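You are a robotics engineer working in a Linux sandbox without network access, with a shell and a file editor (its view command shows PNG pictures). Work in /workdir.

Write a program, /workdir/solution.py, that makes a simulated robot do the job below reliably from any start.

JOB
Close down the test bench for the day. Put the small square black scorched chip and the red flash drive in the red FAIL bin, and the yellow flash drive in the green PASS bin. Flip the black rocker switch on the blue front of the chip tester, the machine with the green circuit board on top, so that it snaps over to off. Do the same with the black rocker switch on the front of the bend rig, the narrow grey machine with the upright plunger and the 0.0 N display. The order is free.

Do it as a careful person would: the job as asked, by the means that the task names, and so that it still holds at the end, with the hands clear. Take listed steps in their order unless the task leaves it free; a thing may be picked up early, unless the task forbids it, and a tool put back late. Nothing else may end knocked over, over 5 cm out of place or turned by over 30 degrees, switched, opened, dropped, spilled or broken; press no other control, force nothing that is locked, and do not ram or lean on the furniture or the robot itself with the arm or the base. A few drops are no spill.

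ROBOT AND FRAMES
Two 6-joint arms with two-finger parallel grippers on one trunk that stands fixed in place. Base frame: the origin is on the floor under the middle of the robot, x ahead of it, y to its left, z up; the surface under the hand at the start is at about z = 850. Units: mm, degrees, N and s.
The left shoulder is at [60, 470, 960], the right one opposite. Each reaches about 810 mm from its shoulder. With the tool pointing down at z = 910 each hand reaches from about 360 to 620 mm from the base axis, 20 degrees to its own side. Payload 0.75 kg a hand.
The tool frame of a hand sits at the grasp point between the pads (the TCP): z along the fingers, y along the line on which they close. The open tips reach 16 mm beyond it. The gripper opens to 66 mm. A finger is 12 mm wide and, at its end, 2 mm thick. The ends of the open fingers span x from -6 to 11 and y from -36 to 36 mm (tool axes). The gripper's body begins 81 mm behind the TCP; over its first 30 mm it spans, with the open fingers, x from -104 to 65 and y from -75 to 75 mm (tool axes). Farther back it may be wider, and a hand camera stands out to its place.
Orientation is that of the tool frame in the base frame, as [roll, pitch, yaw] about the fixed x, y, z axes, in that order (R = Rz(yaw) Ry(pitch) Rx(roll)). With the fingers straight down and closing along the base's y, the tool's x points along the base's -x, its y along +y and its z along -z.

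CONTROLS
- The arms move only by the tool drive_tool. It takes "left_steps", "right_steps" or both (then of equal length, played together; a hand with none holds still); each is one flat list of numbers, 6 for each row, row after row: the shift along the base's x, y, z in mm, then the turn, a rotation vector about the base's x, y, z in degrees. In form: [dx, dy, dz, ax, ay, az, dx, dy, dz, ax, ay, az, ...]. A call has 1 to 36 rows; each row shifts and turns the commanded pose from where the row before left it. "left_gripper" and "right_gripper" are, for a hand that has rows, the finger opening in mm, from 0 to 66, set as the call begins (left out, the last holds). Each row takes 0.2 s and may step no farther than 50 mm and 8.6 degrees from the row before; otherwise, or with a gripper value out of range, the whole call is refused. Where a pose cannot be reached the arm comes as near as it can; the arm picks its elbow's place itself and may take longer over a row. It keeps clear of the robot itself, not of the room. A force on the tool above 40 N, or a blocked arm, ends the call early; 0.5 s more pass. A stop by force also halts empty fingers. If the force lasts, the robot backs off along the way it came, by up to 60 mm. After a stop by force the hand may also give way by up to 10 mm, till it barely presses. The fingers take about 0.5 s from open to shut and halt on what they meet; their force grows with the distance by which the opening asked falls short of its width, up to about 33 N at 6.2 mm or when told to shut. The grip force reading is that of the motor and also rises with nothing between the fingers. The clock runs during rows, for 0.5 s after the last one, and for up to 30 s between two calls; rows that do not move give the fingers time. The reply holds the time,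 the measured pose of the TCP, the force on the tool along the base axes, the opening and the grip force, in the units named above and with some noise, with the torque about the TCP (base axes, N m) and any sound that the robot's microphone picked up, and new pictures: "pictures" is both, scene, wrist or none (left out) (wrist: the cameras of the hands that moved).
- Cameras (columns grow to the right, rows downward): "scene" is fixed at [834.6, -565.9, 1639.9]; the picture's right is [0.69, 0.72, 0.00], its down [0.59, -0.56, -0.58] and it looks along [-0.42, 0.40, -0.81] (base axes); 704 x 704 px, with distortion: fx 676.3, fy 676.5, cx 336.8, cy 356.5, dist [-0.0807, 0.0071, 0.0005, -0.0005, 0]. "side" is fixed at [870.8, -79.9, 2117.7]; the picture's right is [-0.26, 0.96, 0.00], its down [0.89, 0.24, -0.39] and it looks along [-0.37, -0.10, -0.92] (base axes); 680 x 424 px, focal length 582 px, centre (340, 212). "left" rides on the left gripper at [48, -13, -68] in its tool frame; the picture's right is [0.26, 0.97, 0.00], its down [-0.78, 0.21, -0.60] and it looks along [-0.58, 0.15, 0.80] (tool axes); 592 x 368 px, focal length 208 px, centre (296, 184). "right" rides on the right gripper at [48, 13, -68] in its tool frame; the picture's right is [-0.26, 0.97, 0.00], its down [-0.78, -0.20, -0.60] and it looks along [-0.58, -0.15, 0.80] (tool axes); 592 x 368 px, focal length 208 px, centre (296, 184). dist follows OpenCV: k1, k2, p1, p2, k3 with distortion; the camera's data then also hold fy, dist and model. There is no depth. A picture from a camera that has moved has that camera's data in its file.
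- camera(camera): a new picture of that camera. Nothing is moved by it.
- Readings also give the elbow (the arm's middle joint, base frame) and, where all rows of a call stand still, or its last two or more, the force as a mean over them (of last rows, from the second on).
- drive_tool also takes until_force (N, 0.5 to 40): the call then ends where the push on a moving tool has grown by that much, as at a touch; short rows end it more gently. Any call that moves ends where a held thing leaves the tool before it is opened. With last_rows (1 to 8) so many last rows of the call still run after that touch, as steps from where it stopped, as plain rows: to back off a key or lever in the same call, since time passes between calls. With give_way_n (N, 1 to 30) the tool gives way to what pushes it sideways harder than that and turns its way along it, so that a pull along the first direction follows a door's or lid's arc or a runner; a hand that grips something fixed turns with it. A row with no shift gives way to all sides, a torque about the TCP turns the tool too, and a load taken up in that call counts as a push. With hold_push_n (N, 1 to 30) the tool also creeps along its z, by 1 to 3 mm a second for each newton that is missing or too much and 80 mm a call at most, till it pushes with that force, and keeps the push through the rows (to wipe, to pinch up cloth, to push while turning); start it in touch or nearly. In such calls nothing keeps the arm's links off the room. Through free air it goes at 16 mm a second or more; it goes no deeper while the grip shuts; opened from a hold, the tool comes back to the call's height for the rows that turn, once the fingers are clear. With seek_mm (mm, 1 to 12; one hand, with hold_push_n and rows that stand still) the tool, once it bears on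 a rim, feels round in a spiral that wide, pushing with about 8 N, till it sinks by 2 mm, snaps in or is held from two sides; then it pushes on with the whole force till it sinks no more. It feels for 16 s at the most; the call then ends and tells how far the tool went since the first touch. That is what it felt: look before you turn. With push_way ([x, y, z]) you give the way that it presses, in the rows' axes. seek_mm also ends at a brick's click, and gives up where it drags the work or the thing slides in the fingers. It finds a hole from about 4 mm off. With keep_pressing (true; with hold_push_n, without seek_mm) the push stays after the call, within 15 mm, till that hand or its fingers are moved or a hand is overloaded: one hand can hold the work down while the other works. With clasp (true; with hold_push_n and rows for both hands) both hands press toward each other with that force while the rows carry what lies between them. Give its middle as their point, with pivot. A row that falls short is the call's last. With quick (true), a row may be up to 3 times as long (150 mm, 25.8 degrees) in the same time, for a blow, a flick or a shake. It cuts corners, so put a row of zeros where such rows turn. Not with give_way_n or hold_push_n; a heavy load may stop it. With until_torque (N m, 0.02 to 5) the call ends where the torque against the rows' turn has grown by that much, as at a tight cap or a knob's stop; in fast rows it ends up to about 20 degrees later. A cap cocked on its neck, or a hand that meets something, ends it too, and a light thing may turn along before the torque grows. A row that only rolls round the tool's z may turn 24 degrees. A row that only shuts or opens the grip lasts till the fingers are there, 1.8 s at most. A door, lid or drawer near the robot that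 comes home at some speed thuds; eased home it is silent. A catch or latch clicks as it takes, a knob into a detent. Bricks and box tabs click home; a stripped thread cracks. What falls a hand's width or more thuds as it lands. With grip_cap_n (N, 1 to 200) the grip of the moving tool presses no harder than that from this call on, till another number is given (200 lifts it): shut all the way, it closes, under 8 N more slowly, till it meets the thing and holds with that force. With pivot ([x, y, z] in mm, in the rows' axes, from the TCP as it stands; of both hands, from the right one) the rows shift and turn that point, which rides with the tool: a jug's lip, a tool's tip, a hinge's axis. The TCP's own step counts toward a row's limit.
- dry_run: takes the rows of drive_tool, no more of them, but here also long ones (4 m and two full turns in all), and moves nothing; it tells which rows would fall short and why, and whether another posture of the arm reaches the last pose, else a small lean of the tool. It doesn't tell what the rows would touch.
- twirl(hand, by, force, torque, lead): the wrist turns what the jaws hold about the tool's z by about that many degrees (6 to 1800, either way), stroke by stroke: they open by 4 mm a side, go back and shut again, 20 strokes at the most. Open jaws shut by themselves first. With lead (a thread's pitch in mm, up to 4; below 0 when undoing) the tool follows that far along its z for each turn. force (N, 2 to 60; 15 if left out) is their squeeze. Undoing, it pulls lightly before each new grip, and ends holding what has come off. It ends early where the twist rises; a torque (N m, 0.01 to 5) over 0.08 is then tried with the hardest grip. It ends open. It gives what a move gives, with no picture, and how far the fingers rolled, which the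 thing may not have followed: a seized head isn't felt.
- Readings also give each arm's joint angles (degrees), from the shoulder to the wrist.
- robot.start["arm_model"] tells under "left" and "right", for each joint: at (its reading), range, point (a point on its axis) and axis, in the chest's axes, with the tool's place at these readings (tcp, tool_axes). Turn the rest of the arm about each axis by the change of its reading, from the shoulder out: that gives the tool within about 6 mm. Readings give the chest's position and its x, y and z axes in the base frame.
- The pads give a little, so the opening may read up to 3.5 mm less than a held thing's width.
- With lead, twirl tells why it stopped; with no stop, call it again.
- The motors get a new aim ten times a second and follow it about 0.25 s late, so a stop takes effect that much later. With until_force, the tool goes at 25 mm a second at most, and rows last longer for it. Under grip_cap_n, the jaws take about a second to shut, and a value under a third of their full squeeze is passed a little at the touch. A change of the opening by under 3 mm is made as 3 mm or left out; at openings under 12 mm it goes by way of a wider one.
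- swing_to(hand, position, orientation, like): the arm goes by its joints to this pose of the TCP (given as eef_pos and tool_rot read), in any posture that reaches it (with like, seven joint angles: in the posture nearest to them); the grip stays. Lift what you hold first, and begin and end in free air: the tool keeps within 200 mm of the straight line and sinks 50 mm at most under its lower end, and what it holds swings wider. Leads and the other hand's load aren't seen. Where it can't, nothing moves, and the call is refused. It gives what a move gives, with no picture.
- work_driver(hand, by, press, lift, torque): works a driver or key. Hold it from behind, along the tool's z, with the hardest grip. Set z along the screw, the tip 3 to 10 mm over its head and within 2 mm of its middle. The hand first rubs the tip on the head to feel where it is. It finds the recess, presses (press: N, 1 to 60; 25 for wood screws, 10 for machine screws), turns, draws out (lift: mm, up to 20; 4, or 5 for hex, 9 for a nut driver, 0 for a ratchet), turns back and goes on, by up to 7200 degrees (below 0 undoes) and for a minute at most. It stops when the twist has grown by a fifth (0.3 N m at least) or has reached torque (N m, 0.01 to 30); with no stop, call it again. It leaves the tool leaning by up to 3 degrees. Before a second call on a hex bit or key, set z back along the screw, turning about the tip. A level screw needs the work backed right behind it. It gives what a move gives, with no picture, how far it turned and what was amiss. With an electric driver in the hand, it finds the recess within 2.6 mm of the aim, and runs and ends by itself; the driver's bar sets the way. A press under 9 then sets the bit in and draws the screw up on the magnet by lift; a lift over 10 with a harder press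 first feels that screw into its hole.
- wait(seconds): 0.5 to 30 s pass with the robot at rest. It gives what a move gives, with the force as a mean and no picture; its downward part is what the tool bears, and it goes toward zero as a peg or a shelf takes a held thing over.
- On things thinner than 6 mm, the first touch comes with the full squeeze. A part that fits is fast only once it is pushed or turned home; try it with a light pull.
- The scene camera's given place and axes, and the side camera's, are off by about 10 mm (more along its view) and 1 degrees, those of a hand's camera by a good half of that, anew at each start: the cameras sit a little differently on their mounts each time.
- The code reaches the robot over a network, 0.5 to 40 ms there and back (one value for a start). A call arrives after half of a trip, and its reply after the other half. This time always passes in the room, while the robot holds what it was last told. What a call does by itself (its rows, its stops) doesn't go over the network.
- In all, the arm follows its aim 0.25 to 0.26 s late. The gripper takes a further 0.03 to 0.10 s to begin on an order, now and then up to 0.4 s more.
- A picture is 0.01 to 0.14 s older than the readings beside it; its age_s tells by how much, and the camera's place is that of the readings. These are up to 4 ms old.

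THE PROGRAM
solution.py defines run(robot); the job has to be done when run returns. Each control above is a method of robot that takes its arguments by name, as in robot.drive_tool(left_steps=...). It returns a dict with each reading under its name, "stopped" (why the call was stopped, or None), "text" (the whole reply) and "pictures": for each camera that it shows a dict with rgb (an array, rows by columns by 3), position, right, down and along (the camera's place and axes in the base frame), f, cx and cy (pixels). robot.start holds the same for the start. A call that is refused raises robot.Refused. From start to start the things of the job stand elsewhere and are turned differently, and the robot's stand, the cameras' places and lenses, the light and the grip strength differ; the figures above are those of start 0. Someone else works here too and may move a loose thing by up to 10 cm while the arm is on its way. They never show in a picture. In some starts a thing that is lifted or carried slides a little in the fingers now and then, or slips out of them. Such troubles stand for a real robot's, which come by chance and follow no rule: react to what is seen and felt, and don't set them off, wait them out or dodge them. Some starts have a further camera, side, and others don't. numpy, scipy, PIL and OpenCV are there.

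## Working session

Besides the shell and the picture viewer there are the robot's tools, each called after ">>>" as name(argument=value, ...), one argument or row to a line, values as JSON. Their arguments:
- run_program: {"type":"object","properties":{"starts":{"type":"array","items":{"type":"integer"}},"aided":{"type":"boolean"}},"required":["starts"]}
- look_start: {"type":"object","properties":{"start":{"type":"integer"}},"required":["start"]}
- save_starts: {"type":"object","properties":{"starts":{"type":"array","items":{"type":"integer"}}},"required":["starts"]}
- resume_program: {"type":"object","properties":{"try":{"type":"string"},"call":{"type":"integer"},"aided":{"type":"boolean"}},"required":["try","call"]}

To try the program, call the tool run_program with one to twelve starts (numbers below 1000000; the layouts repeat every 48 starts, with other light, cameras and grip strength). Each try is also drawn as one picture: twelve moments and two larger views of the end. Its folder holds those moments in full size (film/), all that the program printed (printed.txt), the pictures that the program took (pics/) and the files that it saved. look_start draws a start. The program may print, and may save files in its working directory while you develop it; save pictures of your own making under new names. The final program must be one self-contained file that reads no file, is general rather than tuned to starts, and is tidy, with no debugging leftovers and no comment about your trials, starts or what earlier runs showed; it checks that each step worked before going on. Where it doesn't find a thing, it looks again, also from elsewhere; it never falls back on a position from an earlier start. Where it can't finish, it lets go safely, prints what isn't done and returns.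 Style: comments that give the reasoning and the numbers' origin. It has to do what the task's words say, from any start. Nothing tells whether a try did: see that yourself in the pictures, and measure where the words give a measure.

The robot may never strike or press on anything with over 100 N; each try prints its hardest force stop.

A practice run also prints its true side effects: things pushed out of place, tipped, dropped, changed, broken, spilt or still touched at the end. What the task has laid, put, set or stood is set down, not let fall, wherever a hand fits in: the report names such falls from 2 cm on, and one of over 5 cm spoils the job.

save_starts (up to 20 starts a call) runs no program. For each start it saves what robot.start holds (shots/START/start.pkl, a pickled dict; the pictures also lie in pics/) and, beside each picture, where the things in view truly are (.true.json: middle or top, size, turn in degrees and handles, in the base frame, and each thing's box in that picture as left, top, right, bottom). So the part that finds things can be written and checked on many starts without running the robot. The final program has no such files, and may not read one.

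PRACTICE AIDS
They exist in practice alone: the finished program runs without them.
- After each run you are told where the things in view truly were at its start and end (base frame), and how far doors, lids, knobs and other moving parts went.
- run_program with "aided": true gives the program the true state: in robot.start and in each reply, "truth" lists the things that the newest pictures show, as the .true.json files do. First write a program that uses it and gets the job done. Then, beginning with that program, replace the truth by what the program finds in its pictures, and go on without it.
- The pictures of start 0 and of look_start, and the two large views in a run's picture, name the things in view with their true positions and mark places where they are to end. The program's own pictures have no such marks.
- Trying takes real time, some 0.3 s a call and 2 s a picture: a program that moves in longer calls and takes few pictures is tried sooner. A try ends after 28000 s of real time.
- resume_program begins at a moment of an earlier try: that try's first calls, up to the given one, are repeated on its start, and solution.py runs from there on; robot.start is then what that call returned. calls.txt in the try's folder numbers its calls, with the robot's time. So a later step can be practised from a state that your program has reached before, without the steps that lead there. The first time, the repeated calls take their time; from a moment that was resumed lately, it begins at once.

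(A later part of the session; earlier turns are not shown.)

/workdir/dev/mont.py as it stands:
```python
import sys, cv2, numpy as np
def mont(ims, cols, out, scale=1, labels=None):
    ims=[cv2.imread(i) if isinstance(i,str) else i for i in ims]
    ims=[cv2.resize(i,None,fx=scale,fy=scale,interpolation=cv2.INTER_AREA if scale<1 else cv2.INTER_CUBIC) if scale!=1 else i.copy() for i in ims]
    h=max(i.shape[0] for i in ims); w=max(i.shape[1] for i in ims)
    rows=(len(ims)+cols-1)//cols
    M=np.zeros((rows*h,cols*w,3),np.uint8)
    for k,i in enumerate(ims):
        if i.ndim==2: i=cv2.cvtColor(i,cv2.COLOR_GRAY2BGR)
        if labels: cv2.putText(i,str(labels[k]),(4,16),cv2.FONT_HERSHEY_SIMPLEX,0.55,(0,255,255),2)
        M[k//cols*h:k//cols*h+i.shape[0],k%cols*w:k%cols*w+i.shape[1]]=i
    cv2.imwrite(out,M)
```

View /workdir/v/a.png

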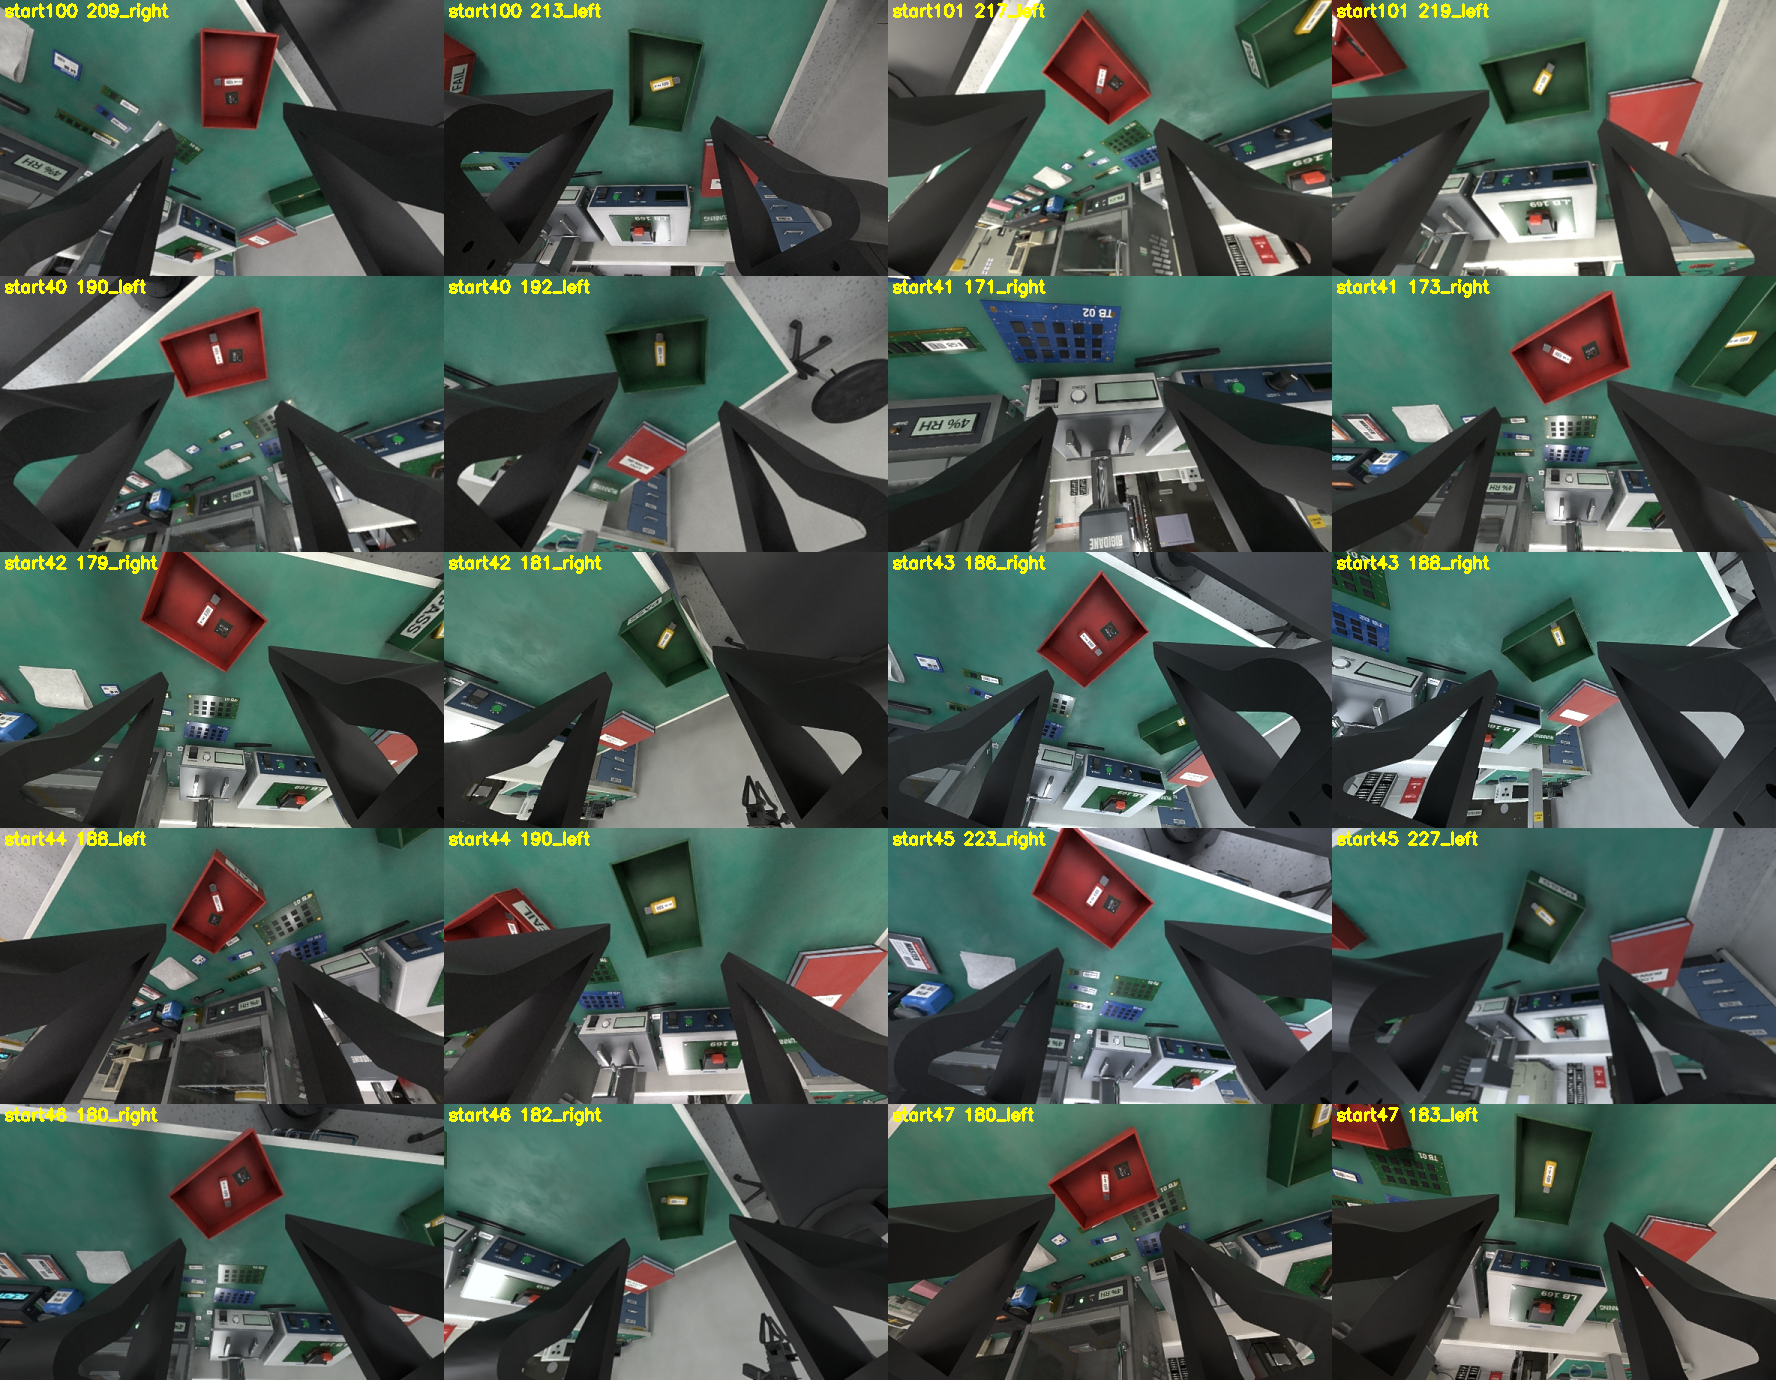

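```bash
cd /workdir/dev; cat > s.py <<'EOF'
from mont import mont
n=['105','107','110','113','115','120']
mont([f'/workdir/runs/038_start40/pics/{i}_left.png' for i in n],3,'/workdir/v/a.png',0.9,n)
EOF
python3 s.py
```

```text
(no output)
```

View /workdir/v/a.png

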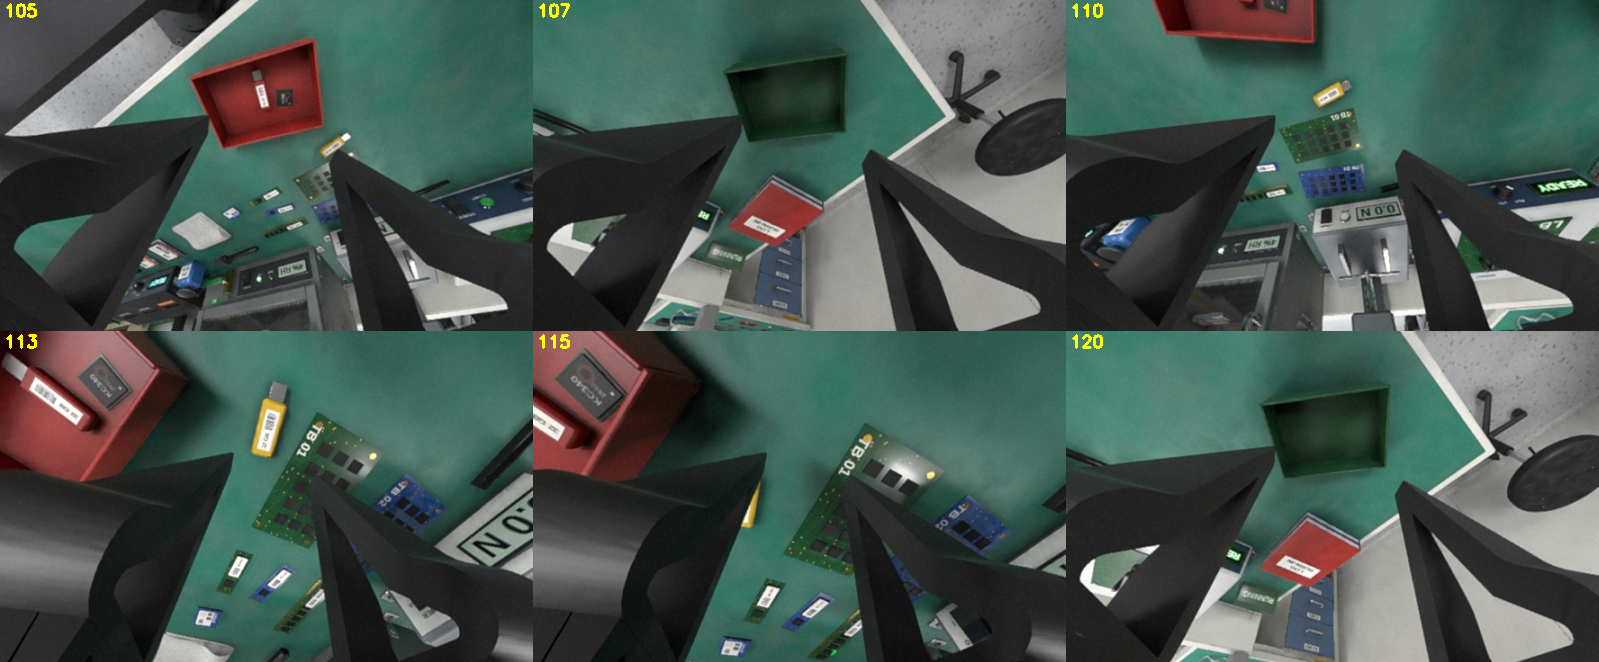

